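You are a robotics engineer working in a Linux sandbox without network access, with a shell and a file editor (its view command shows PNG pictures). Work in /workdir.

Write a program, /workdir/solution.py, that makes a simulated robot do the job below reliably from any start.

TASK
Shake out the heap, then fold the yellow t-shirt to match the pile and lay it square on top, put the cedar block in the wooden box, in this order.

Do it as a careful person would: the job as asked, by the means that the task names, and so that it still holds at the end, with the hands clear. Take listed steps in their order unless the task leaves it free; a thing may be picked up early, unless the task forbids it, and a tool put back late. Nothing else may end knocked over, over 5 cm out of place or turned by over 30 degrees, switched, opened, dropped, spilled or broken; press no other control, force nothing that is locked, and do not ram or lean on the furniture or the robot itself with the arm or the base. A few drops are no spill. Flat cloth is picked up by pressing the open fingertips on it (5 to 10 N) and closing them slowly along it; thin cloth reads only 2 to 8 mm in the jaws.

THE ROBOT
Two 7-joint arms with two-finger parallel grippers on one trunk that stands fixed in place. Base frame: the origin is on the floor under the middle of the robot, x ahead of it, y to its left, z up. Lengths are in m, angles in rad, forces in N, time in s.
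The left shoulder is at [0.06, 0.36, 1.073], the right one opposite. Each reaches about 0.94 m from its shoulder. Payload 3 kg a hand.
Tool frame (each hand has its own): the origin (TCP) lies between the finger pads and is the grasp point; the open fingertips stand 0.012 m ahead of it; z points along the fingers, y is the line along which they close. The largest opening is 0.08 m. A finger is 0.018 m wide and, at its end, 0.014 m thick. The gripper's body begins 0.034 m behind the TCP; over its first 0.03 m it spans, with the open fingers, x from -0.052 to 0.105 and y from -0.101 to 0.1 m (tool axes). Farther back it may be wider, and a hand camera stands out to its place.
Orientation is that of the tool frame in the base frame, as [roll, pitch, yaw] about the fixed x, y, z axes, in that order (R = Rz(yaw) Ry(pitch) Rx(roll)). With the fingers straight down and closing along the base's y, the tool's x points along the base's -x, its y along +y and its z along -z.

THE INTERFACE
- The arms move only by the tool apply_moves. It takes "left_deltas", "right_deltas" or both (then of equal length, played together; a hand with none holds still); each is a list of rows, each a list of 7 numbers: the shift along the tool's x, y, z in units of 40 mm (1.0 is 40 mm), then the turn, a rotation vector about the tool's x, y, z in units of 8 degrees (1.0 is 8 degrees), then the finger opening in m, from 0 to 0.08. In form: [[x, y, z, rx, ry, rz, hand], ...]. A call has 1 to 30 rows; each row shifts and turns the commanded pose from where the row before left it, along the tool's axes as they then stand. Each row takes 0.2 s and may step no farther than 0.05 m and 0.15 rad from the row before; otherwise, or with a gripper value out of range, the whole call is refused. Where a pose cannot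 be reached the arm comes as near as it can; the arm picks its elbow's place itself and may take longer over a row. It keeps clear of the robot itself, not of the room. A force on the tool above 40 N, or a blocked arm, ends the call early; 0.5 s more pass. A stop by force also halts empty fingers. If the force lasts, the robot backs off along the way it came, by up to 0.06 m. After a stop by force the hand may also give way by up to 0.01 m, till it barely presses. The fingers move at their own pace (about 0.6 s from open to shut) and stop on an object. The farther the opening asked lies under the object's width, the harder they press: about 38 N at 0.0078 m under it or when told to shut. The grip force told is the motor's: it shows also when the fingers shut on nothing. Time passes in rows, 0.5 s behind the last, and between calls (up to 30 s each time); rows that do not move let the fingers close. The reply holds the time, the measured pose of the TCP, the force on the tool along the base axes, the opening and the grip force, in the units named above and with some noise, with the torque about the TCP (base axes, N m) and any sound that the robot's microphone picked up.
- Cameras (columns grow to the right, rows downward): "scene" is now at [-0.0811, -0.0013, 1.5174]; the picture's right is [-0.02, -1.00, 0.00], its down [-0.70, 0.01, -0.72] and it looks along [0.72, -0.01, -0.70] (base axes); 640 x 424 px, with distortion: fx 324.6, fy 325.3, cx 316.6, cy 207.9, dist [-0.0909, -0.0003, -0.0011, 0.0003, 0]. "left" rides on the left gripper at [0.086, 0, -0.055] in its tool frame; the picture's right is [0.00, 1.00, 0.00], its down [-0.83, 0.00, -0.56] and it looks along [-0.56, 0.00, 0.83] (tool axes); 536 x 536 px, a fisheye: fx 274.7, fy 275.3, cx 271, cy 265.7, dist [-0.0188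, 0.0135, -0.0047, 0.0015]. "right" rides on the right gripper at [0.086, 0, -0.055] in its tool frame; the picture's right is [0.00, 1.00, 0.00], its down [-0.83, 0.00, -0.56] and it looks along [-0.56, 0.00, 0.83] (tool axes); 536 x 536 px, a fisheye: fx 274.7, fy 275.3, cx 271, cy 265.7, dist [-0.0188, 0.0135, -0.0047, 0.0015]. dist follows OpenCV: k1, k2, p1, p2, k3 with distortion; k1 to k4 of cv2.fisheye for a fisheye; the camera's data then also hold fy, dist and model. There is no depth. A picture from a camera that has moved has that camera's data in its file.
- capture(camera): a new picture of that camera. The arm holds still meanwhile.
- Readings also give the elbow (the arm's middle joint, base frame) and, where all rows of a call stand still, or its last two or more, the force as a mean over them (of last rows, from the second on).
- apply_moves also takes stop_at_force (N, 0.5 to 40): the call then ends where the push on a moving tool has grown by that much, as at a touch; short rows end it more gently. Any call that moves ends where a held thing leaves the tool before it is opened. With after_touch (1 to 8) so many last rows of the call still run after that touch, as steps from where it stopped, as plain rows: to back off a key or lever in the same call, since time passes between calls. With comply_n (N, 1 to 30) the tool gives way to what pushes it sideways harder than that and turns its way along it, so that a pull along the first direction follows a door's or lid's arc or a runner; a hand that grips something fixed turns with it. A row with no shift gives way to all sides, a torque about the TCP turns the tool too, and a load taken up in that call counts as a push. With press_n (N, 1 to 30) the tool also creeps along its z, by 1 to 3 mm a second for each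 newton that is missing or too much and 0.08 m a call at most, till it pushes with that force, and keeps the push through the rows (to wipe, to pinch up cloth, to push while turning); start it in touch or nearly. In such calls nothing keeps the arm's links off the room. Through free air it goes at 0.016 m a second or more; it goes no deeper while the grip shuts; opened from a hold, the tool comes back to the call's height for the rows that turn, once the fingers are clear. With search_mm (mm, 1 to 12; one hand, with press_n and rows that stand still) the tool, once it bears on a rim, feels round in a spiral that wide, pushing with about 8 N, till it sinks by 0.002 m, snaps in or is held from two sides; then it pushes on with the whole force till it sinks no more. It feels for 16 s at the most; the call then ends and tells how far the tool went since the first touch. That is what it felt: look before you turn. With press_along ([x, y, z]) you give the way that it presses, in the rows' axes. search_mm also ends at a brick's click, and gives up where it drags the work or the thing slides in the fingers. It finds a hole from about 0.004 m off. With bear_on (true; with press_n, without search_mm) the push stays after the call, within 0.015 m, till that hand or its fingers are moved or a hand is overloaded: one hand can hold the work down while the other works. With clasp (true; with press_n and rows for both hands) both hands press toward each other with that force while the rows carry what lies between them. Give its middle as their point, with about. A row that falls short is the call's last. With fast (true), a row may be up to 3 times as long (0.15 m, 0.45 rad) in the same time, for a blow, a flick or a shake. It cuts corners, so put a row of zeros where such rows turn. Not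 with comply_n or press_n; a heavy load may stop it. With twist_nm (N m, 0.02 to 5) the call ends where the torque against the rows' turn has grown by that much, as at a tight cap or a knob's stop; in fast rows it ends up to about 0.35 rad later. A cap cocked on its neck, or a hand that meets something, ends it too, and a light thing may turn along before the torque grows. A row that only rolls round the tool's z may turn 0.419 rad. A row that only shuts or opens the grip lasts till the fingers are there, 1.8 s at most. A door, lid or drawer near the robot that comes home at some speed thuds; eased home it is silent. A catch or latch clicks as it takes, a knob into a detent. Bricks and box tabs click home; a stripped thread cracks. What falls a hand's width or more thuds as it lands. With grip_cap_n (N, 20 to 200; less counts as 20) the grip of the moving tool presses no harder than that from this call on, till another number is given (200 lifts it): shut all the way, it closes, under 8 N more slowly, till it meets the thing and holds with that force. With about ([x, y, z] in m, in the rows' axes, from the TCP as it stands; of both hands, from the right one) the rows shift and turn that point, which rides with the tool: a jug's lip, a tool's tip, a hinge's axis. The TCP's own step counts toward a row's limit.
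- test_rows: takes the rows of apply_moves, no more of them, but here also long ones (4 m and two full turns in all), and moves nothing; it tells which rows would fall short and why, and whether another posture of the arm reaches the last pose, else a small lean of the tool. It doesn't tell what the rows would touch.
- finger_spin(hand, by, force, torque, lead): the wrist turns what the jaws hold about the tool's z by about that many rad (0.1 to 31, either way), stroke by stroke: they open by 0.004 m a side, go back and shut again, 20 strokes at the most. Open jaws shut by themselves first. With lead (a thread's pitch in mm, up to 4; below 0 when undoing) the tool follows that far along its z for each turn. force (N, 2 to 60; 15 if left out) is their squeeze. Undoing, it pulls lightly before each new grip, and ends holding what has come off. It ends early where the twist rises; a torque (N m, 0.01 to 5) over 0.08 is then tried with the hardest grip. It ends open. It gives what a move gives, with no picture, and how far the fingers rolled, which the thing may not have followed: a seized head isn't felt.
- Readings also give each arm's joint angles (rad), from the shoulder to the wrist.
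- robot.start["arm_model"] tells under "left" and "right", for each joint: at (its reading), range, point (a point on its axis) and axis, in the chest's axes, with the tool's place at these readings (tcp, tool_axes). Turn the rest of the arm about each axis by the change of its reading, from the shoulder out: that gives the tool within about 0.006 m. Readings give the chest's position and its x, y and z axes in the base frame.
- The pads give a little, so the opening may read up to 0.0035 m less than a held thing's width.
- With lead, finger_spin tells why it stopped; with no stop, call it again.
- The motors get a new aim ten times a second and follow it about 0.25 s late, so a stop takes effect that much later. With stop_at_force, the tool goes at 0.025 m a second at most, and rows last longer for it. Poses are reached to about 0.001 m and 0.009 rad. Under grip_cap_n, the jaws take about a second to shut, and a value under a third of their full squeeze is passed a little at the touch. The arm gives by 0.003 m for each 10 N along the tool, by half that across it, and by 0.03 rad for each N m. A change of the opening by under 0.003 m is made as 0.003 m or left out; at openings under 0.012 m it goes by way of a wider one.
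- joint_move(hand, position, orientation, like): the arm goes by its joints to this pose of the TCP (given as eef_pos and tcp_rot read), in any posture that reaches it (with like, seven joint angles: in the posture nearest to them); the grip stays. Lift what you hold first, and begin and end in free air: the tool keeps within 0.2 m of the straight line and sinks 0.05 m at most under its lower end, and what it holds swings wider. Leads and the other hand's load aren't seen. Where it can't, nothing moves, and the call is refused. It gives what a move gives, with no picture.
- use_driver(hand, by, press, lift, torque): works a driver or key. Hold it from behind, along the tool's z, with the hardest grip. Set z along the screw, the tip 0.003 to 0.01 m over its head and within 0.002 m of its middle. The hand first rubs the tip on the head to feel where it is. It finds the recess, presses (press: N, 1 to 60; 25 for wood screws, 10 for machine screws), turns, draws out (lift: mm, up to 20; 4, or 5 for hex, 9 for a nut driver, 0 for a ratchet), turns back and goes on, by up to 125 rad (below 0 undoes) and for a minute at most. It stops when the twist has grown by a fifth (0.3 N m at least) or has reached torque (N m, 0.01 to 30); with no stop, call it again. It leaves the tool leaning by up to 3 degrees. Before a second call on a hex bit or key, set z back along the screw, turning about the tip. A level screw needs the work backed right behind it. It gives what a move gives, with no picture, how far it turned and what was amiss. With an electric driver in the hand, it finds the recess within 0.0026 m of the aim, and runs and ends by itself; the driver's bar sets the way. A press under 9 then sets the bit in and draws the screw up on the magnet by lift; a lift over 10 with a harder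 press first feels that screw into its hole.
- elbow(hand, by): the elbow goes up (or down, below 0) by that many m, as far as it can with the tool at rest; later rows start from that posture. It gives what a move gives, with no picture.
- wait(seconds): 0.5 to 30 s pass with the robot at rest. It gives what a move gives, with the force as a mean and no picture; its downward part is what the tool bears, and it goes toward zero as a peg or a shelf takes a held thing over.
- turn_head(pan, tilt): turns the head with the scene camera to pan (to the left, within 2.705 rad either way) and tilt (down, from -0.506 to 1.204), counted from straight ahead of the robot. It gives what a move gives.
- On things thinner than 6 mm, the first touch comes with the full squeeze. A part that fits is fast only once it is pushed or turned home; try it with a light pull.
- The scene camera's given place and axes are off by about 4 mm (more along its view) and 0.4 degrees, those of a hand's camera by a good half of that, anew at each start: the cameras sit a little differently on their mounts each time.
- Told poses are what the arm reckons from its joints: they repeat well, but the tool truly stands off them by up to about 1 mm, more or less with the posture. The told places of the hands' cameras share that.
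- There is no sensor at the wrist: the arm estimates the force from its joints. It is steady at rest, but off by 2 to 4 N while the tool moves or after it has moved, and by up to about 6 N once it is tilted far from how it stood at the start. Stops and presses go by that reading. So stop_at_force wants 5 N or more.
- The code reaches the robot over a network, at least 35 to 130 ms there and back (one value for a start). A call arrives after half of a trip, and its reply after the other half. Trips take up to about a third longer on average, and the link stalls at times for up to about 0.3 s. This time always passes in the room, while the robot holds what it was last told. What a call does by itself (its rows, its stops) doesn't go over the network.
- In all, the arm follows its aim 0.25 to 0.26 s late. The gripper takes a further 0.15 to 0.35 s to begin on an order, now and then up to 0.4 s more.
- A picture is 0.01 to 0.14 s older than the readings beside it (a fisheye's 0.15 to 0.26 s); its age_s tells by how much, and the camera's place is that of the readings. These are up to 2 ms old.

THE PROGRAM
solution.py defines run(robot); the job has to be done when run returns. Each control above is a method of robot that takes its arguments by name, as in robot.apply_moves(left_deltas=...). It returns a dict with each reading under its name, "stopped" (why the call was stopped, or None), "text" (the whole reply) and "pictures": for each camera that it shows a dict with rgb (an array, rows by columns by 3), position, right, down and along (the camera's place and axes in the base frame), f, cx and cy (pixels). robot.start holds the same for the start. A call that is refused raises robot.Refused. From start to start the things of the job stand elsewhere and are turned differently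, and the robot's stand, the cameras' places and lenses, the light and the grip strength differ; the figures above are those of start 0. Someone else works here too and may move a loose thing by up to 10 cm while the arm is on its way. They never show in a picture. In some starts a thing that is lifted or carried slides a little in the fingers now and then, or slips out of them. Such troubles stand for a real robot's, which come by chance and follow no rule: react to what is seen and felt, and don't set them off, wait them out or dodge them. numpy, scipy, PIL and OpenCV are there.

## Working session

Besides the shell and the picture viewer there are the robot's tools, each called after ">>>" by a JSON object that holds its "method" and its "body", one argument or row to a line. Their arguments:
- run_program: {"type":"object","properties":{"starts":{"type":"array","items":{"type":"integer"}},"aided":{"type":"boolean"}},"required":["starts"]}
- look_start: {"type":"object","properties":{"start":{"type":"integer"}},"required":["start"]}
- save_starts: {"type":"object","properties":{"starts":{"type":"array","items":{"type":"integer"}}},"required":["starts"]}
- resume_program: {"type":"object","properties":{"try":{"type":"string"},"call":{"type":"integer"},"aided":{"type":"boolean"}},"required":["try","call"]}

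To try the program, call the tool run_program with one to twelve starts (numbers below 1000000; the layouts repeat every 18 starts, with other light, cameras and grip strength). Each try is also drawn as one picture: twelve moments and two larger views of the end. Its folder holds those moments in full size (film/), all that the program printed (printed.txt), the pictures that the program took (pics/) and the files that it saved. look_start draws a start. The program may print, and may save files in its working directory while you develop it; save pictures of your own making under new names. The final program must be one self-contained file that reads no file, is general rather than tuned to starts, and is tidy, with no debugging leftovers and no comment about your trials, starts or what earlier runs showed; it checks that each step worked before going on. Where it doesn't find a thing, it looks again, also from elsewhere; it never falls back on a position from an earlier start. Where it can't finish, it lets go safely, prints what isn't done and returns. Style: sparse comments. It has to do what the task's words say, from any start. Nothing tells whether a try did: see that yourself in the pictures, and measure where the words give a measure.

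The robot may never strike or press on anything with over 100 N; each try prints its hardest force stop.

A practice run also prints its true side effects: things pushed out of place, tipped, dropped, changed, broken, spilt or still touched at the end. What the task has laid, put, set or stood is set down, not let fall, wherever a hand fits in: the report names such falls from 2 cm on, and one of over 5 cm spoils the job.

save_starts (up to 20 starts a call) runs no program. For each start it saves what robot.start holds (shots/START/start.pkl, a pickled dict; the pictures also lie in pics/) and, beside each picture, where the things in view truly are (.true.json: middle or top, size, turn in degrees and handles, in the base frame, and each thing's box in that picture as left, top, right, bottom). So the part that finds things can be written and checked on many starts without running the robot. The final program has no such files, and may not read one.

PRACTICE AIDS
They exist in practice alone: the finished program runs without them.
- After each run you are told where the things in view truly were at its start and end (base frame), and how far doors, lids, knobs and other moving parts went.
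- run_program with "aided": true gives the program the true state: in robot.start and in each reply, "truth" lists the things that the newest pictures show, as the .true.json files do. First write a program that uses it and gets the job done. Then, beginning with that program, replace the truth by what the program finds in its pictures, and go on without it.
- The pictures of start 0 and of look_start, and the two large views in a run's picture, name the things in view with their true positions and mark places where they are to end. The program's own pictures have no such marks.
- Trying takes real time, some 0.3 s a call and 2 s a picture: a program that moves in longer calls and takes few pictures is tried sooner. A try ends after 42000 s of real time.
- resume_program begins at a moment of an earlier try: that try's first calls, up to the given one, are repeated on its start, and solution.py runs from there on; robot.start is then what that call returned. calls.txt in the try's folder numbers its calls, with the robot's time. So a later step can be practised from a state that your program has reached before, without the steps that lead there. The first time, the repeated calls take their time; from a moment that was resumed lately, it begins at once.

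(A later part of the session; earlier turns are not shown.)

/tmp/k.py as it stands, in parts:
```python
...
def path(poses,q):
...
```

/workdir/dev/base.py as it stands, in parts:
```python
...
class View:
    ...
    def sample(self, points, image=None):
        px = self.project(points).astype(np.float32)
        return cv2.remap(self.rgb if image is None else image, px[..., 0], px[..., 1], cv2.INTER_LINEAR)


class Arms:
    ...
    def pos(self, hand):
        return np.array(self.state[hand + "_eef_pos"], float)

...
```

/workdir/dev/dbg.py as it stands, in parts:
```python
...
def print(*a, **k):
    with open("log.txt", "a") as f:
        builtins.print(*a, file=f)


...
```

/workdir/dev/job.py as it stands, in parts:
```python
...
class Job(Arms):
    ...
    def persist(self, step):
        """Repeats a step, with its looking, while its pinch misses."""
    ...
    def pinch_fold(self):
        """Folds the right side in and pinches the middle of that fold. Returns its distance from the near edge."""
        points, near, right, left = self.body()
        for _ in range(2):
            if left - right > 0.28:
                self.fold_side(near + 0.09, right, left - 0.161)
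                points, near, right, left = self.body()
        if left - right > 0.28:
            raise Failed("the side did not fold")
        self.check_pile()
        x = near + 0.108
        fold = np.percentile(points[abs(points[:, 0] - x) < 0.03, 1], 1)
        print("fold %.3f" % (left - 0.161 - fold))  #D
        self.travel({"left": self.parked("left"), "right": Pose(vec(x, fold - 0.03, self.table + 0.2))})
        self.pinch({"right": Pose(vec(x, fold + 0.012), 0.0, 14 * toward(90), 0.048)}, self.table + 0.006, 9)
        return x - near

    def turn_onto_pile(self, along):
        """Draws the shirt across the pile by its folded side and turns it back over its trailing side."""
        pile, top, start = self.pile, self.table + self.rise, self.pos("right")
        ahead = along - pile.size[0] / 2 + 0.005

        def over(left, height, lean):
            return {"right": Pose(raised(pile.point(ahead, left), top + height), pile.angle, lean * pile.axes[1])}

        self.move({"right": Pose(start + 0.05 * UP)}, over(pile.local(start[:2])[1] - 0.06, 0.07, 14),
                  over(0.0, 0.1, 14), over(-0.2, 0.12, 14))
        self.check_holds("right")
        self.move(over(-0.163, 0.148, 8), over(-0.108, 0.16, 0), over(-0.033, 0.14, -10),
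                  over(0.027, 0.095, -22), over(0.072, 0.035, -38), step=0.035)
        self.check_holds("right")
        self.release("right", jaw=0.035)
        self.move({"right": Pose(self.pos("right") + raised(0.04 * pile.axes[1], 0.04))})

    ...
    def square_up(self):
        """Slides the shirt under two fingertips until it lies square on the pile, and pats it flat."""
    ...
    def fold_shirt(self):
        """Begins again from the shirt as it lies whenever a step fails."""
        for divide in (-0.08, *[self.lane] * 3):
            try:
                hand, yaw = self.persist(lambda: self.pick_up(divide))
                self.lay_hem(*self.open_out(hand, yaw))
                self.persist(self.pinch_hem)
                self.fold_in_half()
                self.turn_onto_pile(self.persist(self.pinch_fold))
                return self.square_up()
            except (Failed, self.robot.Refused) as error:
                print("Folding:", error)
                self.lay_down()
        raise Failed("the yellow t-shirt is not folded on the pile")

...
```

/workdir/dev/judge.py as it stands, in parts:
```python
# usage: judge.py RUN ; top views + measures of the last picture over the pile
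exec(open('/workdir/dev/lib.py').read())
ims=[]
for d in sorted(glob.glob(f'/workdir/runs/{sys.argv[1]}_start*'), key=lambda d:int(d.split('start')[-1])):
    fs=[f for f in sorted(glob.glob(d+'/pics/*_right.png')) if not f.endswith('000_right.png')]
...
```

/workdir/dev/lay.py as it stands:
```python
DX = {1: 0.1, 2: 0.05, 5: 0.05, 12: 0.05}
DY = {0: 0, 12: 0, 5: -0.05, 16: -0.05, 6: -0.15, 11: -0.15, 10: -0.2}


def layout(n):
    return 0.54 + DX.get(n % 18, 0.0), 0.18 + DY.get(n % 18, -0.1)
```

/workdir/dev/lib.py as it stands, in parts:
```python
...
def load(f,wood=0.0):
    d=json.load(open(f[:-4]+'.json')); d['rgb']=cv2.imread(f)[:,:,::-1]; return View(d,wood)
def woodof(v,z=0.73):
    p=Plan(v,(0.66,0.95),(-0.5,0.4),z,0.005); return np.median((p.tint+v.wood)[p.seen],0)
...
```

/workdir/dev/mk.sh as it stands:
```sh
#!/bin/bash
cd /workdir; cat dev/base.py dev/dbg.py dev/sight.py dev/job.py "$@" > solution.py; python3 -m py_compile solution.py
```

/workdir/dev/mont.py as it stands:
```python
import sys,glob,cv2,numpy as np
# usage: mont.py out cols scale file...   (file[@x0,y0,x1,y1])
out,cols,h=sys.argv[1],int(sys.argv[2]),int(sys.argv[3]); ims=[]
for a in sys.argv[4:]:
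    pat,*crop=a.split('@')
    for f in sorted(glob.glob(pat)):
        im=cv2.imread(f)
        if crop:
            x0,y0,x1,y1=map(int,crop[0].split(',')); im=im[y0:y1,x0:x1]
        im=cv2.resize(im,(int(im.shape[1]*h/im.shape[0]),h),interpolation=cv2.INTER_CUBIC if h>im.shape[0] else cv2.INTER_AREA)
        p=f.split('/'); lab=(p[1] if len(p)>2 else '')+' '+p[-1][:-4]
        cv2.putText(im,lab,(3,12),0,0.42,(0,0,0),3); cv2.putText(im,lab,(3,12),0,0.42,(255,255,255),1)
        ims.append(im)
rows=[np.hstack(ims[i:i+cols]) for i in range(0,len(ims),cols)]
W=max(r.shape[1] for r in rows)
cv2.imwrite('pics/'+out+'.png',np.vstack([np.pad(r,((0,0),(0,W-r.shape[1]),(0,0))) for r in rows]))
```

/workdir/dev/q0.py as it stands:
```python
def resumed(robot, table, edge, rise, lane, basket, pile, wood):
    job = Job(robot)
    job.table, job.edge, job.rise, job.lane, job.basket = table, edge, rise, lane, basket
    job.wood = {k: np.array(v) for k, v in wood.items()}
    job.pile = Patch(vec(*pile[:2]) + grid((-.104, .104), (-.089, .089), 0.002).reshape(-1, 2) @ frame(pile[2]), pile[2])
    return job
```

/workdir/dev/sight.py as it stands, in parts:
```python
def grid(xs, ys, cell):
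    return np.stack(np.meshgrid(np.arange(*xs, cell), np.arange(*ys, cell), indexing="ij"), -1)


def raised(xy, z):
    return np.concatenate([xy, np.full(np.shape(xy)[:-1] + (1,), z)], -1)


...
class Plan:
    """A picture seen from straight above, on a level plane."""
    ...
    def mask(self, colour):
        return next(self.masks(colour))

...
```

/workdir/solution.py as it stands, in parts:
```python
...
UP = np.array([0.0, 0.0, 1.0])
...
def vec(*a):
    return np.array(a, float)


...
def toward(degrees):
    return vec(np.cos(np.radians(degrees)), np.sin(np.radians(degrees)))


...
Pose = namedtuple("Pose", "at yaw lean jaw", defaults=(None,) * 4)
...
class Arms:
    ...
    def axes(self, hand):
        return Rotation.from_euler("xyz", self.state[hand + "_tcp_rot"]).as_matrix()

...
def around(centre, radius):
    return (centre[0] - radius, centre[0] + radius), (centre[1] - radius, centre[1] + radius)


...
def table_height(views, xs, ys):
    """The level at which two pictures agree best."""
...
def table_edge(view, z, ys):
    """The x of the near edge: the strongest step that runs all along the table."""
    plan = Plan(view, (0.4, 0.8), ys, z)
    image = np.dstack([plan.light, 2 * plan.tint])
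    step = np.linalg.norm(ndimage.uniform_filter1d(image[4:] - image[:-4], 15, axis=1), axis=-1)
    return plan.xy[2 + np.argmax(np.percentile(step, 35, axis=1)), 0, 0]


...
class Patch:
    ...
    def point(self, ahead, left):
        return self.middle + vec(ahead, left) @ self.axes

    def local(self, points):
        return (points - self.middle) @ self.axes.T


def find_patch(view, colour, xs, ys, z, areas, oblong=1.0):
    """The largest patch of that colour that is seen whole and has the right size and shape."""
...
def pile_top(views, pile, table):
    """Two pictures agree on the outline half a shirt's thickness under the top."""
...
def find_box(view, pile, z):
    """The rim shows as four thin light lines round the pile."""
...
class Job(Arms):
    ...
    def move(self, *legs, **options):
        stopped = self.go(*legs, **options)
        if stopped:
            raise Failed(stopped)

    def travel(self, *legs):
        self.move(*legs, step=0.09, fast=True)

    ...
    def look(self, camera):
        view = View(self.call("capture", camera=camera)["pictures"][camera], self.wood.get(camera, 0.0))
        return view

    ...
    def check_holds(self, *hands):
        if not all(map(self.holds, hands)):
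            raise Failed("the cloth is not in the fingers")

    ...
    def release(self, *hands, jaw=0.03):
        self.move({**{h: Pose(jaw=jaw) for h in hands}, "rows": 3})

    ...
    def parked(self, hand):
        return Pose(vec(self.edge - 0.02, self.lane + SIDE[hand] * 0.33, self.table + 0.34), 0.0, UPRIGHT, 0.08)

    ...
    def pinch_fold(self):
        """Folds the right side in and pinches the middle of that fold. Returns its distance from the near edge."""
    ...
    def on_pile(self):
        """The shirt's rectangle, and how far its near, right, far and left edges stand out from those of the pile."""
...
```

View /workdir/pics/a.png

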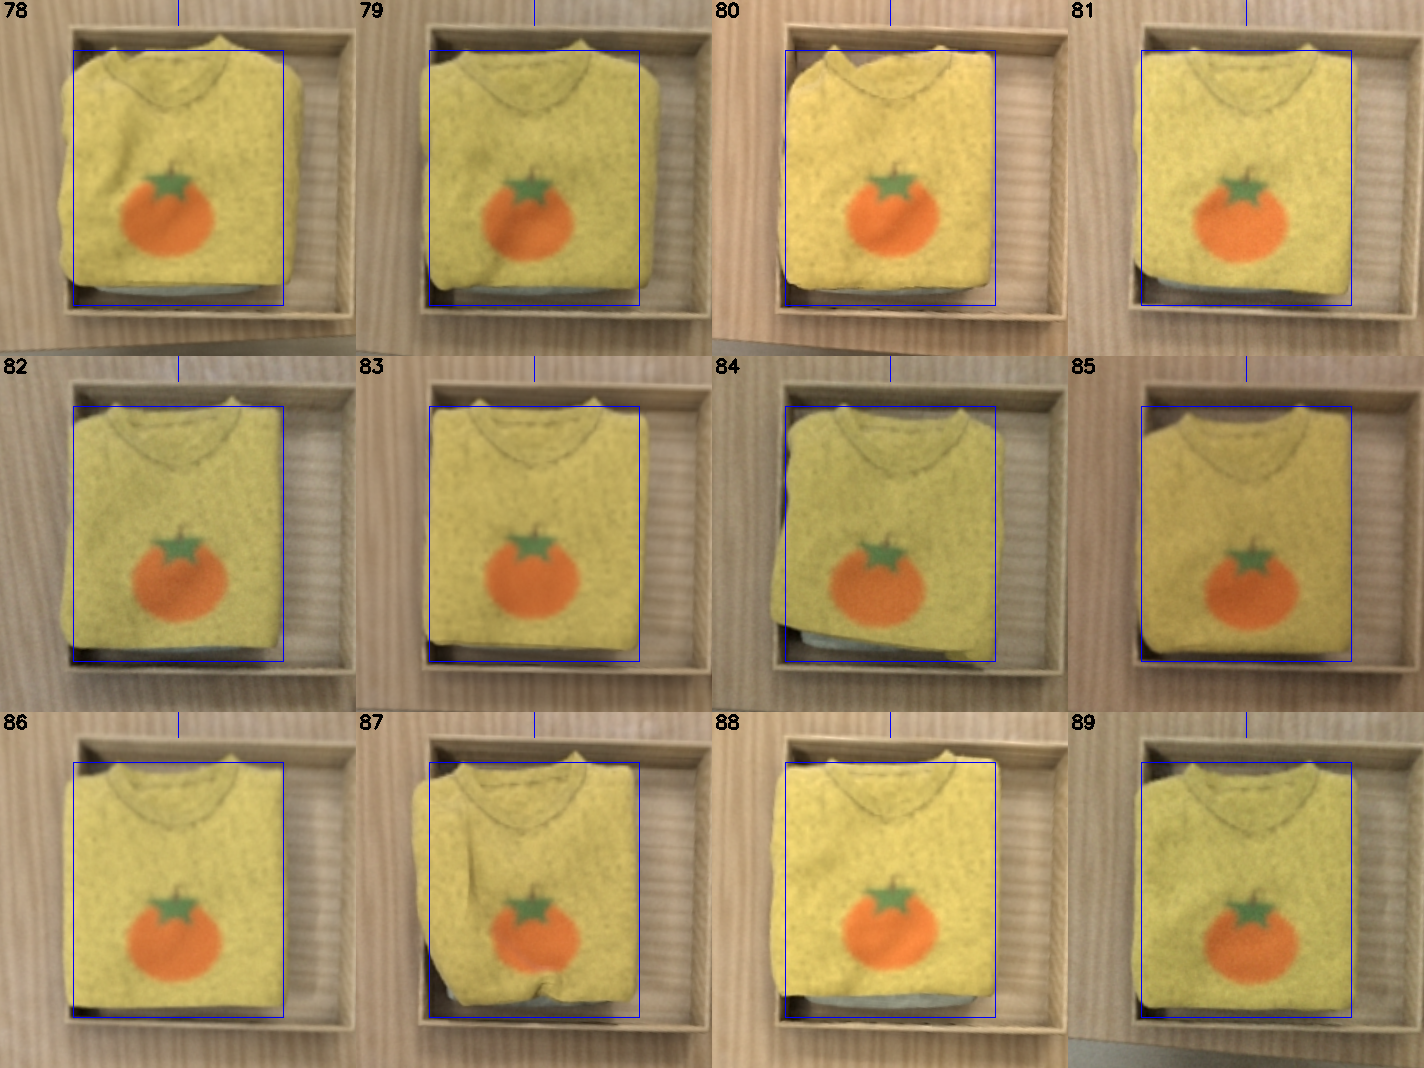

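View /workdir/runs/031_start78/film.png

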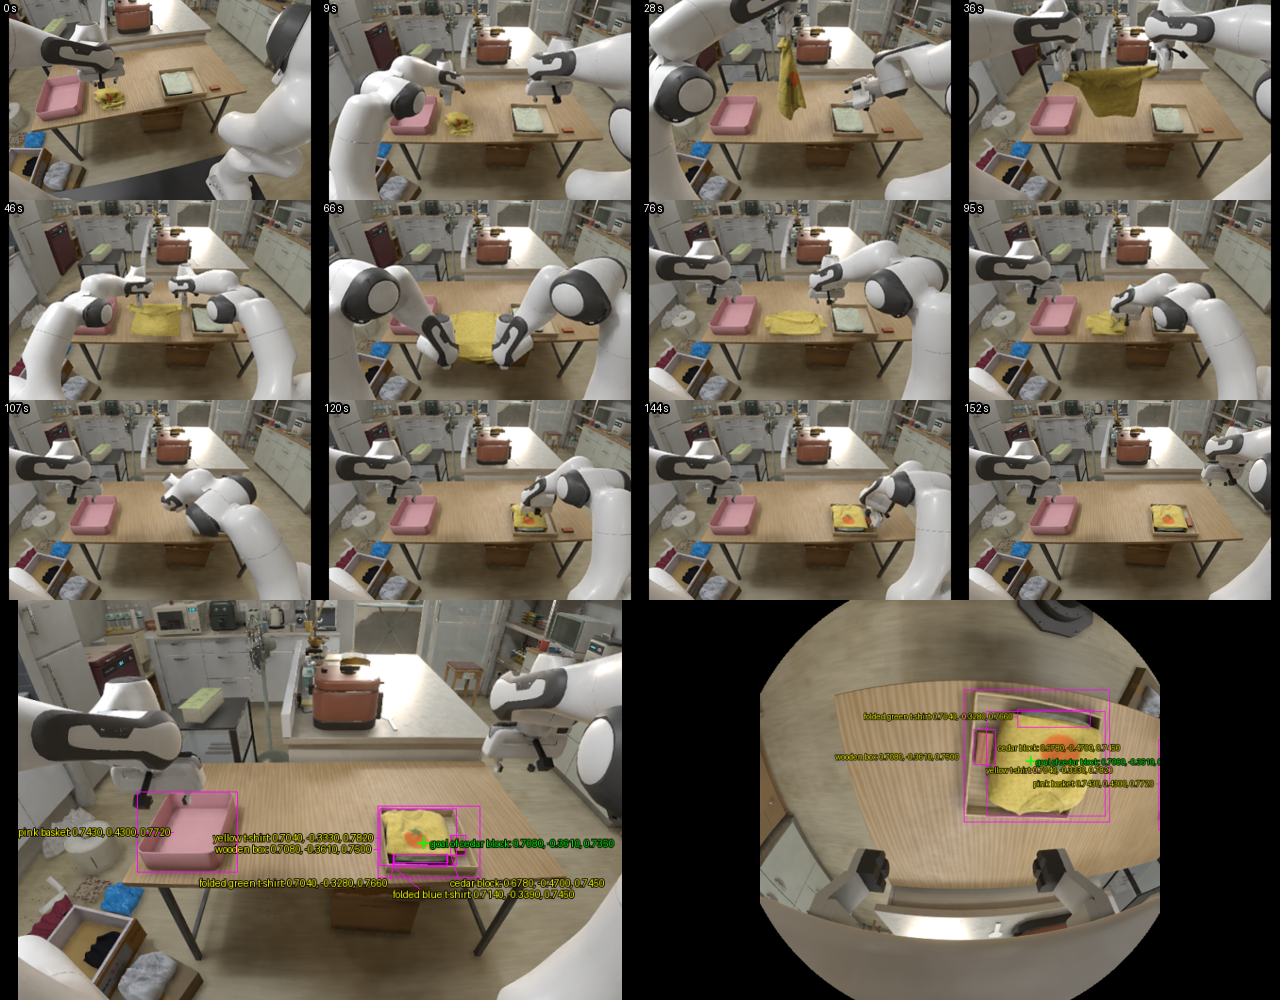

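```bash
cd /workdir; cat dev/lib.py; cat > dev/stages.py <<'P'
# usage: stages.py RUN [starts]; top views after half fold and after side fold
exec(open('/workdir/dev/lib.py').read())
ims=[]
want=sys.argv[2:]
for d in sorted(glob.glob(f'/workdir/runs/{sys.argv[1]}_start*'), key=lambda d:int(d.split('start')[-1])):
    n=d.split('start')[-1]
    if want and n not in want: continue
    fs=[f for f in sorted(glob.glob(d+'/pics/*_left.png')) if not f.endswith('000_left.png')]
    wood=woodof(load(fs[0]))
    pairs=[]
    for f in fs[-2:]:
        v=load(f,wood)
        plan=Plan(v,(0.5,1.1),(v.pos[1]-.35,v.pos[1]+.35),0.736)
        pts=plan.xy[plan.mask(shirt)]
        near,far=np.percentile(pts[:,0],[.5,99.5])
        right,left=np.percentile(pts[pts[:,0]<near+.035,1],[1,99])
        x=near+.108
        fold=np.percentile(pts[abs(pts[:,0]-x)<.03,1],1)
        print(n,os.path.basename(f),'near %.3f len %.3f width %.3f left %.3f fold %.3f'%(near,far-near,left-right,left,left-.161-fold))
        g=grid((near-.03,near+.27-1e-6),(left-.42,left+.12-1e-6),0.0015)
        im=v.sample(raised(g,0.736))[::-1,::-1,::-1].copy()[:200,:360]
        cv2.putText(im,n,(3,16),0,0.6,(0,0,0),2); pairs.append(im)
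    ims.append(np.hstack(pairs))
while len(ims)%2: ims.append(0*ims[0])
cv2.imwrite('/workdir/pics/a.png',np.vstack([np.hstack(ims[i:i+2]) for i in range(0,len(ims),2)]))
P
python3 dev/stages.py 031
```

```text
import sys,glob,re,ast,json,time,os
sys.path.insert(0,'/workdir/dev')
exec(open('/workdir/dev/base.py').read()); exec(open('/workdir/dev/sight.py').read())
from lay import layout
def load(f,wood=0.0):
    d=json.load(open(f[:-4]+'.json')); d['rgb']=cv2.imread(f)[:,:,::-1]; return View(d,wood)
def woodof(v,z=0.73):
    p=Plan(v,(0.66,0.95),(-0.5,0.4),z,0.005); return np.median((p.tint+v.wood)[p.seen],0)
def T14(n): return [ast.literal_eval(l) for l in open(f'/workdir/runs/014_start{n}/log.txt') if l.startswith("{'yellow")][0]
N14=(0,1,2,3,5,6,7,8,10,11,12,17)
def show(view,xs,ys,z,cell=0.001):
    return view.sample(raised(grid(xs,ys,cell),z))[::-1,::-1,::-1].copy()
np.set_printoptions(precision=3,suppress=True,linewidth=200)
78 045_left.png near 0.588 len 0.224 width 0.324 left 0.185 fold 0.201
78 057_left.png near 0.588 len 0.226 width 0.214 left 0.170 fold 0.053
79 050_left.png near 0.566 len 0.220 width 0.326 left 0.234 fold 0.203
79 061_left.png near 0.566 len 0.222 width 0.218 left 0.218 fold 0.059
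80 046_left.png near 0.570 len 0.224 width 0.320 left 0.223 fold 0.183
80 057_left.png near 0.570 len 0.226 width 0.224 left 0.208 fold 0.065
81 045_left.png near 0.646 len 0.224 width 0.326 left 0.225 fold 0.201
81 057_left.png near 0.648 len 0.226 width 0.222 left 0.219 fold 0.067
82 046_left.png near 0.654 len 0.218 width 0.326 left 0.133 fold 0.199
82 057_left.png near 0.652 len 0.220 width 0.232 left 0.120 fold 0.069
83 046_left.png near 0.584 len 0.222 width 0.322 left 0.173 fold 0.191
83 057_left.png near 0.582 len 0.226 width 0.222 left 0.159 fold 0.061
84 044_left.png near 0.632 len 0.210 width 0.322 left 0.327 fold 0.194
84 055_left.png near 0.634 len 0.214 width 0.216 left 0.318 fold 0.063
85 046_left.png near 0.582 len 0.216 width 0.322 left 0.217 fold 0.209
85 058_left.png near 0.580 len 0.218 width 0.230 left 0.205 fold 0.069
86 046_left.png near 0.622 len 0.220 width 0.322 left 0.226 fold 0.195
86 057_left.png near 0.624 len 0.222 width 0.226 left 0.214 fold 0.067
87 046_left.png near 0.596 len 0.224 width 0.322 left 0.234 fold 0.203
87 058_left.png near 0.598 len 0.224 width 0.216 left 0.225 fold 0.057
88 048_left.png near 0.586 len 0.222 width 0.322 left 0.274 fold 0.179
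88 059_left.png near 0.586 len 0.226 width 0.228 left 0.268 fold 0.067
89 045_left.png near 0.572 len 0.216 width 0.322 left 0.231 fold 0.195
89 057_left.png near 0.570 len 0.220 width 0.228 left 0.220 fold 0.067
```

View /workdir/pics/a.png

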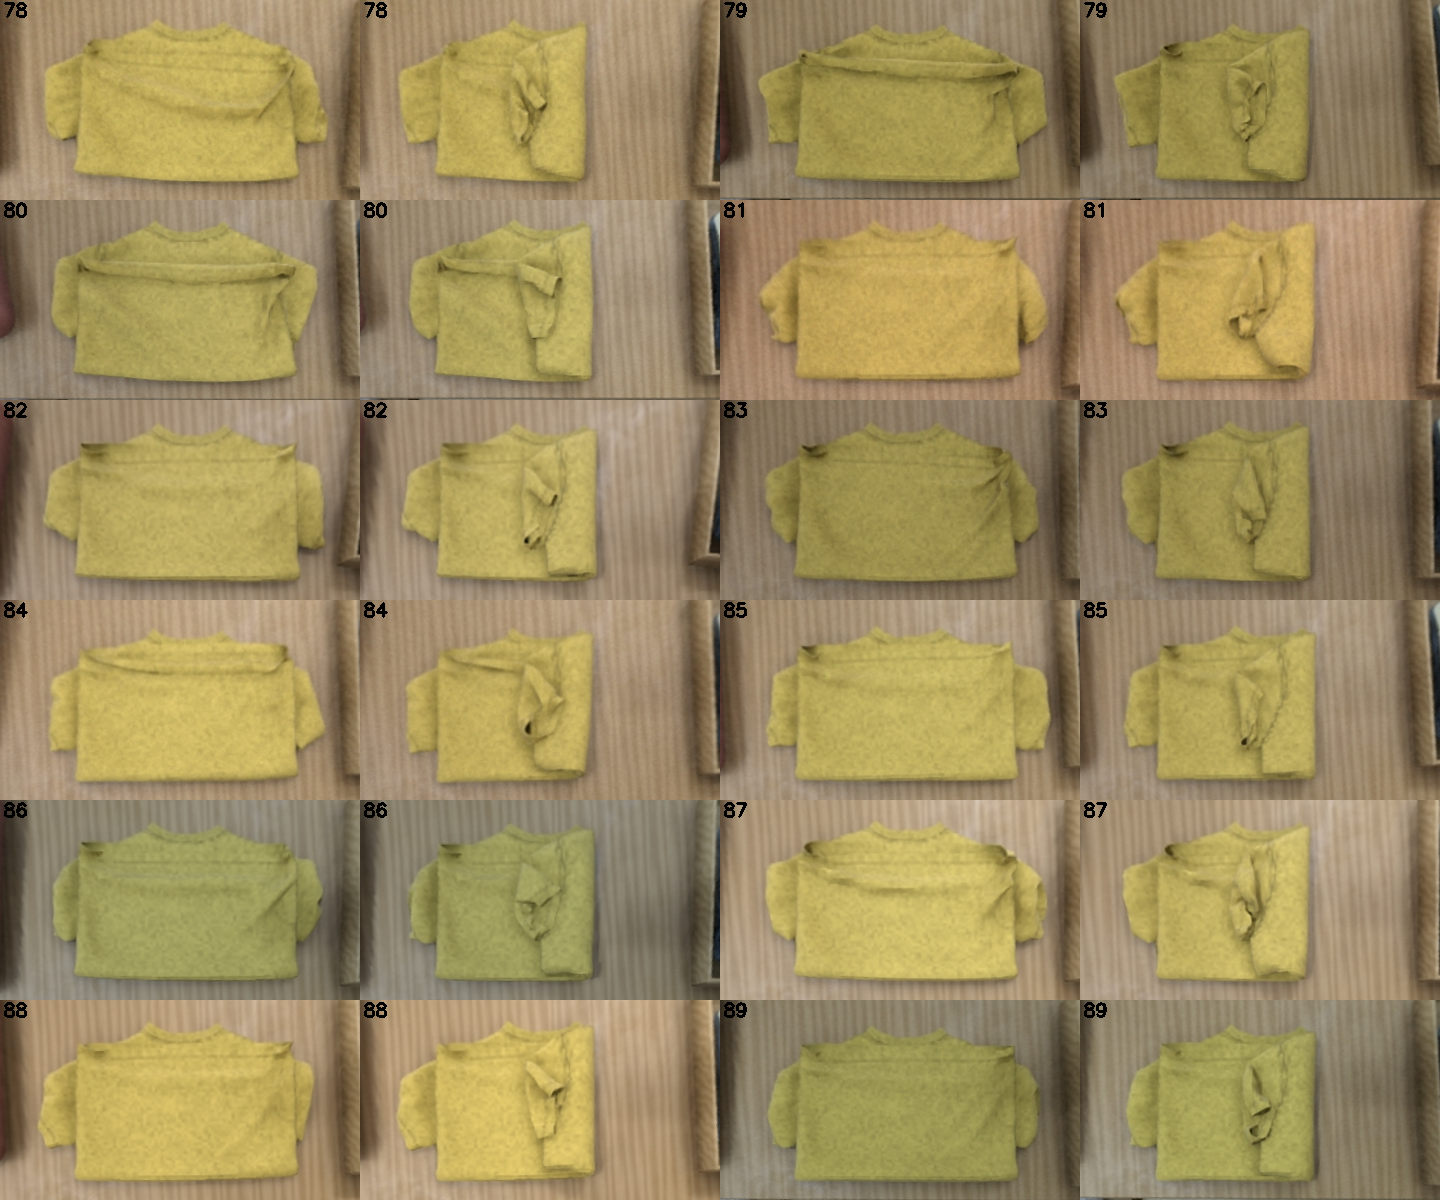

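```bash
cd /workdir; sed -n 50,80p runs/031_start78/calls.txt | cut -c1-170; echo; sed -n 55,80p runs/031_start79/calls.txt | cut -c1-170; cat dev/s26.py; cat dev/dbg.py; nproc
```

```text
50 98.0 s apply_moves
51 101.7 s apply_moves
52 104.9 s apply_moves
53 106.1 s apply_moves
54 107.1 s apply_moves
55 108.8 s apply_moves
56 109.0 s capture
57 111.4 s apply_moves
58 112.4 s apply_moves
59 114.3 s apply_moves
60 120.5 s apply_moves
61 126.9 s apply_moves
62 129.5 s apply_moves
63 129.6 s capture
64 131.5 s apply_moves
65 131.6 s capture
66 133.3 s apply_moves
67 133.4 s capture
68 134.6 s apply_moves
69 135.7 s apply_moves
70 138.5 s apply_moves
71 139.9 s apply_moves
72 143.7 s apply_moves
73 145.3 s apply_moves
74 146.9 s apply_moves
75 148.1 s apply_moves
76 149.9 s apply_moves
77 150.0 s capture
78 151.7 s apply_moves

55 106.5 s apply_moves
56 109.8 s apply_moves
57 111.0 s apply_moves
58 112.0 s apply_moves
59 113.8 s apply_moves
60 113.9 s capture
61 116.5 s apply_moves
62 117.7 s apply_moves
63 119.6 s apply_moves
64 125.8 s apply_moves
65 132.2 s apply_moves
66 135.0 s apply_moves
67 135.1 s capture
68 136.8 s apply_moves
69 136.9 s capture
70 138.7 s apply_moves
71 138.8 s capture
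72 140.2 s apply_moves
73 141.2 s apply_moves
74 144.0 s apply_moves
75 145.4 s apply_moves
76 146.6 s apply_moves
77 147.4 s apply_moves
78 148.6 s apply_moves
79 149.8 s apply_moves
80 151.8 s apply_moves
SETUP = {'table': 0.731, 'edge': 0.541, 'rise': 0.049, 'lane': 0.064, 'basket': 0.319, 'pile': [0.703, -0.277, 4.0], 'wood': {'left': [-0.10517127811908722, -0.19735610485076904], 'right': [-0.12116774916648865, -0.20542649924755096], 'scene': [-0.1477302759885788, -0.19860735535621643]}}


import time, builtins, json, os
T0 = time.time()
np.set_printoptions(precision=3, suppress=True, linewidth=200)


def print(*a, **k):
    with open("log.txt", "a") as f:
        builtins.print(*a, file=f)


def say(arms, tag=""):
    s = arms.state
    print(tag, "real=%.0f" % (time.time() - T0), "t=%.1f" % s["time_s"], *["%s p=%s w=%.4f F=%s e=%.2f" % (h[0], np.round(arms.pos(h), 3).tolist(), arms.width(h), np.round(s[h + "_wrist_force"], 1).tolist(), s[h + "_elbow"][2]) for h in HANDS], "stop=", s["stopped"], flush=True)


def truth(arms, name="yellow t-shirt"):
    for t in arms.state.get("truth", {}).get("things", []) if isinstance(arms.state.get("truth"), dict) else arms.state.get("truth", []):
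        if t["name"] == name and "centre" in t:
            return t


def keep(arms, c):
    import inspect
    arms.shots = getattr(arms, "shots", 0) + 1
    names = [f.function for f in inspect.stack()[2:5]]
    tag = "v_%02d_%s_%s" % (arms.shots, next(n for n in names if n not in ("overlook", "<dictcomp>", "<listcomp>")), c)
    p = arms.state["pictures"][c]
    cv2.imwrite(tag + ".png", np.asarray(p["rgb"])[:, :, ::-1])
    json.dump({**{k: (np.asarray(x).tolist() if k != "model" else x) for k, x in p.items() if k != "rgb"}, "wood": np.asarray(arms.wood.get(c, 0.0)).tolist()}, open(tag + ".json", "w"))
    t = truth(arms)
    print("  #", tag, "t=%.1f" % arms.state["time_s"], {k: t[k] for k in t if k != "name"} if t else "", flush=True)
2
```

```bash
cd /workdir; sed -n 38,52p runs/031_start78/calls.txt; echo; sed -n 42,56p runs/031_start79/calls.txt; cat dev/q0.py; cat dev/setup.py; cat dev/q2.py
```

```text
38 77.6 s apply_moves
39 79.0 s apply_moves
40 82.4 s apply_moves
41 85.0 s apply_moves
42 86.3 s apply_moves
43 87.2 s apply_moves
44 89.3 s apply_moves
45 89.4 s capture
46 89.6 s capture
47 92.1 s apply_moves
48 93.7 s apply_moves
49 95.1 s apply_moves
50 98.0 s apply_moves
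51 101.7 s apply_moves
52 104.9 s apply_moves

42 83.3 s apply_moves
43 84.7 s apply_moves
44 87.9 s apply_moves
45 90.5 s apply_moves
46 91.8 s apply_moves
47 92.7 s apply_moves
48 95.1 s apply_moves
49 95.2 s capture
50 95.3 s capture
51 97.0 s apply_moves
52 98.1 s apply_moves
53 99.5 s apply_moves
54 102.8 s apply_moves
55 106.5 s apply_moves
56 109.8 s apply_moves


def resumed(robot, table, edge, rise, lane, basket, pile, wood):
    job = Job(robot)
    job.table, job.edge, job.rise, job.lane, job.basket = table, edge, rise, lane, basket
    job.wood = {k: np.array(v) for k, v in wood.items()}
    job.pile = Patch(vec(*pile[:2]) + grid((-.104, .104), (-.089, .089), 0.002).reshape(-1, 2) @ frame(pile[2]), pile[2])
    return job
import sys,re,json,glob
d=sys.argv[1]; L=open(d+'/log.txt').read()
t,e,r,w,l,b=map(float,re.search(r'survey ([-\d. ]+)\n',L).group(1).split())
p=re.search(r'pile \(array\(\[(.*?)\]\), np.float64\((.*?)\)',L)
z=float(re.search(r'pinched.*?p=\[.*?, .*?, (.*?)\]',L).group(1))-0.017
wood={c:json.load(open(sorted(glob.glob(d+f'/v_*_{c}.json'))[-1]))['wood'] for c in ('left','right','scene')}
print('SETUP =',dict(table=round(z,4),edge=e,rise=r,lane=l,basket=b,pile=[*map(float,p.group(1).split(',')),float(p.group(2))],wood=wood))


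def run(robot):
    job = resumed(robot, **SETUP)
    job.square_up()
```

```bash
cd /workdir; cat > dev/setup2.py <<'P'
# usage: setup2.py RUNDIR ; SETUP from a final-build run's pictures
exec(open('/workdir/dev/lib.py').read())
d=sys.argv[1]
views={c:load(glob.glob(f'{d}/pics/00[3-5]_{c}.png')[0]) for c in ('scene','left','right')}
eyes=views['left'],views['right']; ys=(-.25,.25)
table=table_height(eyes,(.55,.95),ys); edge=np.mean([table_edge(v,table,ys) for v in eyes]); wood={}
for c,v in views.items():
    p=Plan(v,(edge+.02,edge+.3),(-.5,.4),table,.005); wood[c]=v.wood=np.median(p.tint[p.seen],0)
xs=(edge,edge+.55); pile=find_patch(eyes[1],green,xs,(-.8,.3),table+.04,(.02,.1)); rise=pile_top(eyes,pile,table)-table
pile=find_patch(eyes[1],green,*around(pile.middle,.3),table+rise-.006,(.02,.1)); box=find_box(eyes[1],pile,table+.04)
p=Plan(eyes[0],xs,(pile.middle[1],.9),table); b=p.xy[p.mask(pink)]; wall=max(box.point(a,box.size[1]/2)[1] for a in (-.1,.1))
basket=b[:,1].min()-.02; lane=wall+.232+.3*max(basket-wall-.49,0)
print('SETUP =',dict(table=0.731,edge=round(float(edge),3),rise=round(float(rise),3),lane=round(float(lane),3),basket=round(float(basket),3),pile=[*map(float,pile.middle.round(3)),float(pile.angle)],wood={k:v.tolist() for k,v in wood.items()}))
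P
python3 dev/setup2.py runs/031_start78 | tee dev/s78.py; python3 dev/setup2.py runs/031_start79 | tee dev/s79.py
cat > dev/q3.py <<'P'


def watched(self, along):
    pile, top, start = self.pile, self.table + self.rise, self.pos("right")
    ahead = along - pile.size[0] / 2 + 0.005

    def over(left, height, lean):
        return {"right": Pose(raised(pile.point(ahead, left), top + height), pile.angle, lean * pile.axes[1])}

    self.travel({"left": Pose(vec(pile.middle[0] - 0.27, pile.middle[1] + 0.2, self.table + 0.1), -40.0, 45 * toward(-40), 0.08)})
    self.move({"right": Pose(start + 0.05 * UP)}, over(pile.local(start[:2])[1] - 0.06, 0.07, 14),
              over(0.0, 0.1, 14), over(-0.2, 0.12, 14))
    self.look("left")
    self.check_holds("right")
    self.move(over(-0.163, 0.148, 8), over(-0.108, 0.16, 0), step=0.035)
    self.look("left")
    self.move(over(-0.033, 0.14, -10), step=0.035)
    self.look("left")
    self.move(over(0.027, 0.095, -22), over(0.072, 0.035, -38), step=0.035)
    self.look("left")
    self.check_holds("right")
    self.release("right", jaw=0.035)
    self.move({"right": Pose(self.pos("right") + raised(0.04 * pile.axes[1], 0.04))})


def run(robot):
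    job = resumed(robot, **SETUP)
    watched(job, job.pinch_fold())
    job.travel({"left": job.parked("left")})
    job.on_pile()
P
dev/mk.sh dev/q0.py dev/s78.py dev/q3.py
```

```text
SETUP = {'table': 0.731, 'edge': 0.537, 'rise': 0.045, 'lane': 0.018, 'basket': 0.294, 'pile': [0.697, -0.33, -2.0], 'wood': {'scene': [-0.13686051964759827, -0.2269957959651947], 'left': [-0.14326904714107513, -0.24877452850341797], 'right': [-0.1425267457962036, -0.24573391675949097]}}
SETUP = {'table': 0.731, 'edge': 0.538, 'rise': 0.049, 'lane': 0.069, 'basket': 0.328, 'pile': [0.723, -0.276, 6.5], 'wood': {'scene': [-0.08298277109861374, -0.20693713426589966], 'left': [-0.12561370432376862, -0.2541160583496094], 'right': [-0.13642267882823944, -0.25385183095932007]}}
```

>>> {"method": "resume_program", "body": {
  "try": "031_start78",
  "call": 44,
  "aided": true
}}

```text
start 78: the program ran to its end; ended at 118 s after 21 calls; force stops 0; side effects: none; picture: runs/032_start78/film.png
truly, at the start (base frame, m): yellow t-shirt middle [0.681, 0.133, 0.762], its own corners (two of the hem, then the upper outer ends) [[0.685, 0.054, 0.731], [0.676, 0.126, 0.731], [0.779, 0.182, 0.731], [0.604, 0.078, 0.731]], the middle of its top edge [0.703, 0.217, 0.735], 21% lying open; cedar block middle [0.611, -0.578, 0.74], turned -91.0 degrees; wooden box top [0.708, -0.361, 0.735], turned -94.0 degrees
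truly, at the end (base frame, m): yellow t-shirt middle [0.703, -0.334, 0.786], its own corners (two of the hem, then the upper outer ends) [[0.772, -0.26, 0.787], [0.791, -0.435, 0.753], [0.738, -0.373, 0.778], [0.709, -0.352, 0.783]], the middle of its top edge [0.814, -0.32, 0.778], 31% lying open; cedar block middle [0.611, -0.578, 0.74], turned -91.0 degrees; folded green t-shirt middle [0.704, -0.328, 0.766], turned -92.0 degrees; folded blue t-shirt middle [0.714, -0.339, 0.745], turned -95.0 degrees; wooden box middle [0.708, -0.361, 0.75], turned -94.0 degrees; pink basket middle [0.743, 0.43, 0.772], turned 0.0 degrees
```

```bash
cd /workdir; cut -c1-330 runs/032_start78/log.txt | sed 's/.corners.: \[\[[^t]*top_z/top_z/'; ls runs/032_start78; python3 dev/mont.py a 2 536 runs/032_start78/v_0[3-6]*left.png
```

```text
  # v_01_body_left t=90.5 {'centre': [0.694, 0.048, 0.742], top_z': 0.777, 'own_corners': [[0.759, -0.024, 0.751], [0.779, 0.146, 0.754], [0.732, 0.198, 0.735], [0.691, 0.026, 0.766]], 'lies_open': 0.37, 'neck': [0.813, 0.
body near 0.587 len 0.224 width 0.214 left 0.168 out -0.220 0.056
  # v_02_check_pile_right t=90.5 {'centre': [0.694, 0.048, 0.742], top_z': 0.777, 'own_corners': [[0.759, -0.024, 0.751], [0.779, 0.146, 0.754], [0.732, 0.198, 0.735], [0.691, 0.026, 0.766]], 'lies_open': 0.37, 'neck': [0.
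pile (array([ 0.696, -0.329]), np.float64(-2.5), array([0.208, 0.178]))
fold 0.055
pinched real=1634 t=98.5 l p=[0.516, 0.348, 1.072] w=0.0800 F=[-0.6, 0.7, 0.5] e=1.40 r p=[0.697, -0.032, 0.752] w=0.0086 F=[0.1, 3.1, 9.3] e=1.19 stop= None
  # v_03_watched_left t=105.5 {'centre': [0.692, -0.495, 0.82], top_z': 0.91, 'own_corners': [[0.758, -0.533, 0.88], [0.787, -0.45, 0.759], [0.742, -0.361, 0.779], [0.707, -0.47, 0.768]], 'lies_open': 0.24, 'neck': [0.792
  # v_04_watched_left t=107.2 {'centre': [0.698, -0.44, 0.85], top_z': 0.952, 'own_corners': [[0.766, -0.437, 0.922], [0.79, -0.447, 0.761], [0.737, -0.374, 0.78], [0.71, -0.408, 0.8]], 'lies_open': 0.12, 'neck': [0.794, -
  # v_05_watched_left t=108.5 {'centre': [0.7, -0.391, 0.835], top_z': 0.931, 'own_corners': [[0.769, -0.359, 0.899], [0.791, -0.436, 0.753], [0.737, -0.374, 0.78], [0.711, -0.354, 0.778]], 'lies_open': 0.18, 'neck': [0.80
  # v_06_watched_left t=110.6 {'centre': [0.703, -0.333, 0.787], top_z': 0.825, 'own_corners': [[0.772, -0.26, 0.787], [0.791, -0.435, 0.753], [0.738, -0.373, 0.778], [0.709, -0.35, 0.785]], 'lies_open': 0.3, 'neck': [0.8
  # v_07_on_pile_right t=118.1 {'centre': [0.703, -0.334, 0.786], top_z': 0.827, 'own_corners': [[0.772, -0.26, 0.787], [0.791, -0.435, 0.753], [0.738, -0.373, 0.778], [0.709, -0.352, 0.783]], 'lies_open': 0.31, 'neck': [
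placed [-0.01   0.017 -0.001  0.004] [0.205 0.204] -2.0 out 0.006
calls.txt
film
film.png
log.txt
pics
printed.txt
solution.py
v_01_body_left.json
v_01_body_left.png
v_02_check_pile_right.json
v_02_check_pile_right.png
v_03_watched_left.json
v_03_watched_left.png
v_04_watched_left.json
v_04_watched_left.png
v_05_watched_left.json
v_05_watched_left.png
v_06_watched_left.json
v_06_watched_left.png
v_07_on_pile_right.json
v_07_on_pile_right.png
```

View /workdir/pics/a.png

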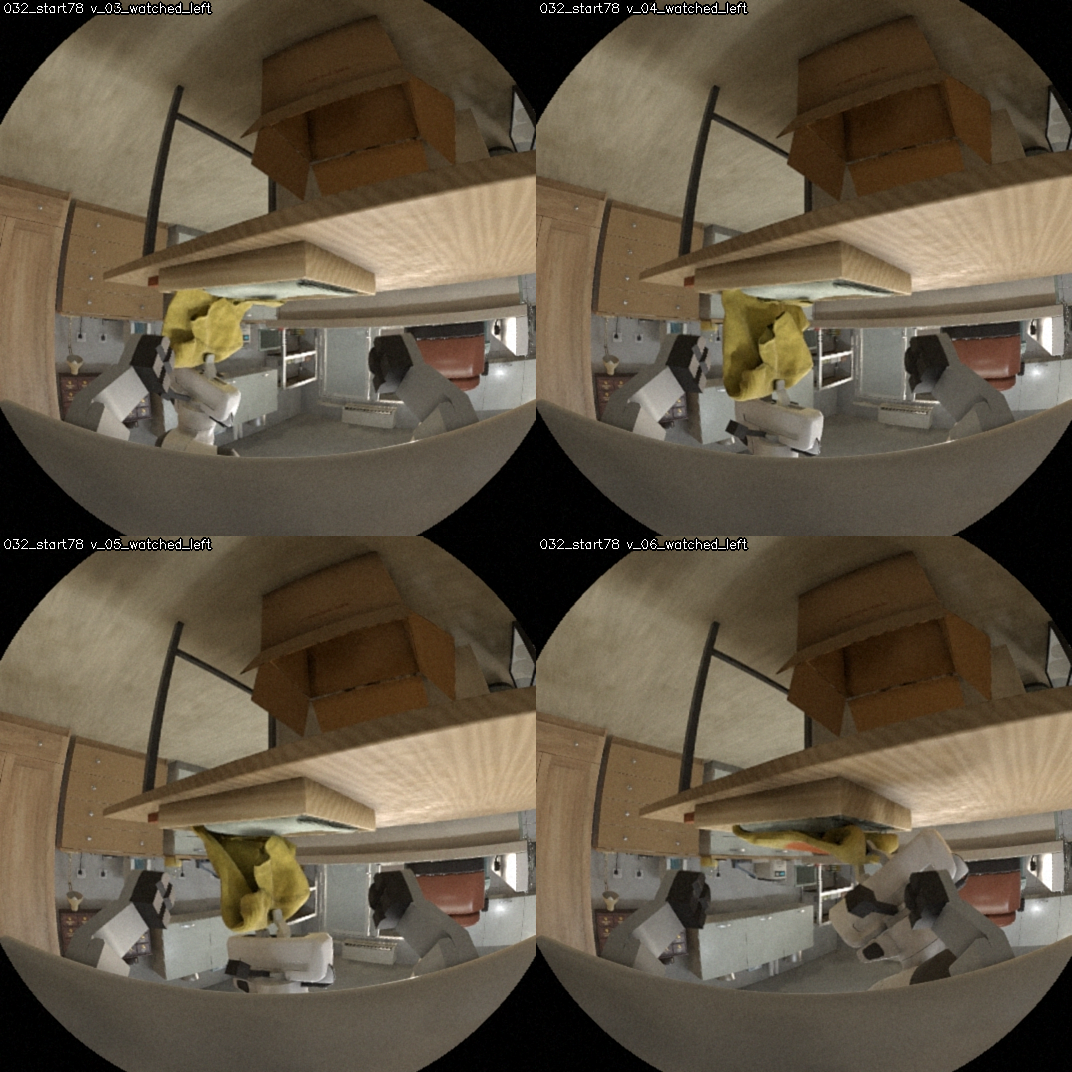

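```bash
cd /workdir; cp dev/job.py dev/job_031.py; python3 - <<'P'
s=open('dev/job.py').read()
def rep(a,b):
    global s
    assert s.count(a)==1,a
    s=s.replace(a,b)
rep('''        """Folds the right side in and pinches the middle of that fold. Returns its distance from the near edge."""''',
    '''        """Folds the right side in and pinches the middle of that fold. Returns its distances from the near and left edges."""''')
rep("        return x - near\n","        return x - near, left - fold\n")
rep('''    def turn_onto_pile(self, along):
        """Draws the shirt across the pile by its folded side and turns it back over its trailing side."""
''','''    def turn_onto_pile(self, along, trail):
        """Draws the shirt across the pile by its folded side and turns it back over its trailing side.

        A shorter trail is drawn less far, or it would slide off the pile's edge."""
''')
rep('''        ahead = along - pile.size[0] / 2 + 0.005
''','''        ahead, short = along - pile.size[0] / 2 + 0.005, np.clip(0.228 - trail, -0.01, 0.025)
''')
rep('''                  over(0.0, 0.1, 14), over(-0.2, 0.12, 14))
        self.check_holds("right")
        self.move(over(-0.163, 0.148, 8), over(-0.108, 0.16, 0), over(-0.033, 0.14, -10),
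                  over(0.027, 0.095, -22), over(0.072, 0.035, -38), step=0.035)
''','''                  over(0.0, 0.1, 14), over(-0.14, 0.115, 14), {**over(short - 0.187, 0.12, 14), "step": 0.02})
        self.check_holds("right")
        self.move(over(short - 0.153, 0.146, 8), over(short - 0.103, 0.158 - short / 2, 0), over(-0.03, 0.14 - short / 2, -10),
                  over(0.025, 0.095, -22), over(0.069 - short / 2, 0.035, -38), step=0.035)
''')
rep("self.turn_onto_pile(self.persist(self.pinch_fold))","self.turn_onto_pile(*self.persist(self.pinch_fold))")
open('dev/job.py','w').write(s)
P
cat > dev/q4.py <<'P'


def run(robot):
    job = resumed(robot, **SETUP)
    job.turn_onto_pile(*job.pinch_fold())
    job.square_up()
P
dev/mk.sh dev/q0.py dev/s78.py dev/q4.py
```

```text
(no output)
```

>>> {"method": "resume_program", "body": {
  "try": "031_start78",
  "call": 44,
  "aided": true
}}

```text
start 78: the program ran to its end; ended at 136 s after 23 calls; force stops 0; side effects: none; picture: runs/033_start78/film.png
truly, at the start (base frame, m): yellow t-shirt middle [0.681, 0.133, 0.762], its own corners (two of the hem, then the upper outer ends) [[0.685, 0.054, 0.731], [0.676, 0.126, 0.731], [0.779, 0.182, 0.731], [0.604, 0.078, 0.731]], the middle of its top edge [0.703, 0.217, 0.735], 21% lying open; cedar block middle [0.611, -0.578, 0.74], turned -91.0 degrees; wooden box top [0.708, -0.361, 0.735], turned -94.0 degrees
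truly, at the end (base frame, m): yellow t-shirt middle [0.701, -0.328, 0.788], its own corners (two of the hem, then the upper outer ends) [[0.777, -0.286, 0.785], [0.794, -0.362, 0.781], [0.742, -0.272, 0.777], [0.714, -0.385, 0.786]], the middle of its top edge [0.818, -0.334, 0.777], 27% lying open; cedar block middle [0.611, -0.578, 0.74], turned -91.0 degrees; folded green t-shirt middle [0.704, -0.328, 0.766], turned -92.0 degrees; wooden box middle [0.708, -0.361, 0.75], turned -94.0 degrees; pink basket middle [0.743, 0.43, 0.772], turned 0.0 degrees; folded blue t-shirt middle [0.714, -0.339, 0.745], turned -95.0 degrees
```

```bash
cd /workdir; d=$(ls -d runs/033_start78); grep -v "^  #" $d/log.txt | cut -c1-200; python3 dev/mont.py a 3 536 $d/v_*on_pile_right.png $d/v_*square_up_left.png
```

```text
body near 0.587 len 0.225 width 0.214 left 0.168 out -0.220 0.056
pile (array([ 0.695, -0.329]), np.float64(-2.5), array([0.208, 0.178]))
fold 0.055
pinched real=129 t=99.0 l p=[0.517, 0.346, 1.072] w=0.0800 F=[-0.6, 1.0, -0.1] e=1.40 r p=[0.697, -0.032, 0.752] w=0.0087 F=[-0.5, 2.4, 11.0] e=1.19 stop= None
placed [-0.008 -0.001  0.001 -0.011] [0.211 0.17 ] -2.5 out 0.006
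pressed real=545 t=115.0 l p=[0.517, 0.346, 1.073] w=0.0800 F=[-1.0, -0.8, -1.4] e=1.40 r p=[0.706, -0.336, 0.804] w=0.0798 F=[2.4, 0.0, 4.9] e=1.27 stop= stopped in row 2 (right hand): the force on t
placed [-0.006  0.     0.003 -0.007] [0.212 0.178] 1.0 out 0.004
```

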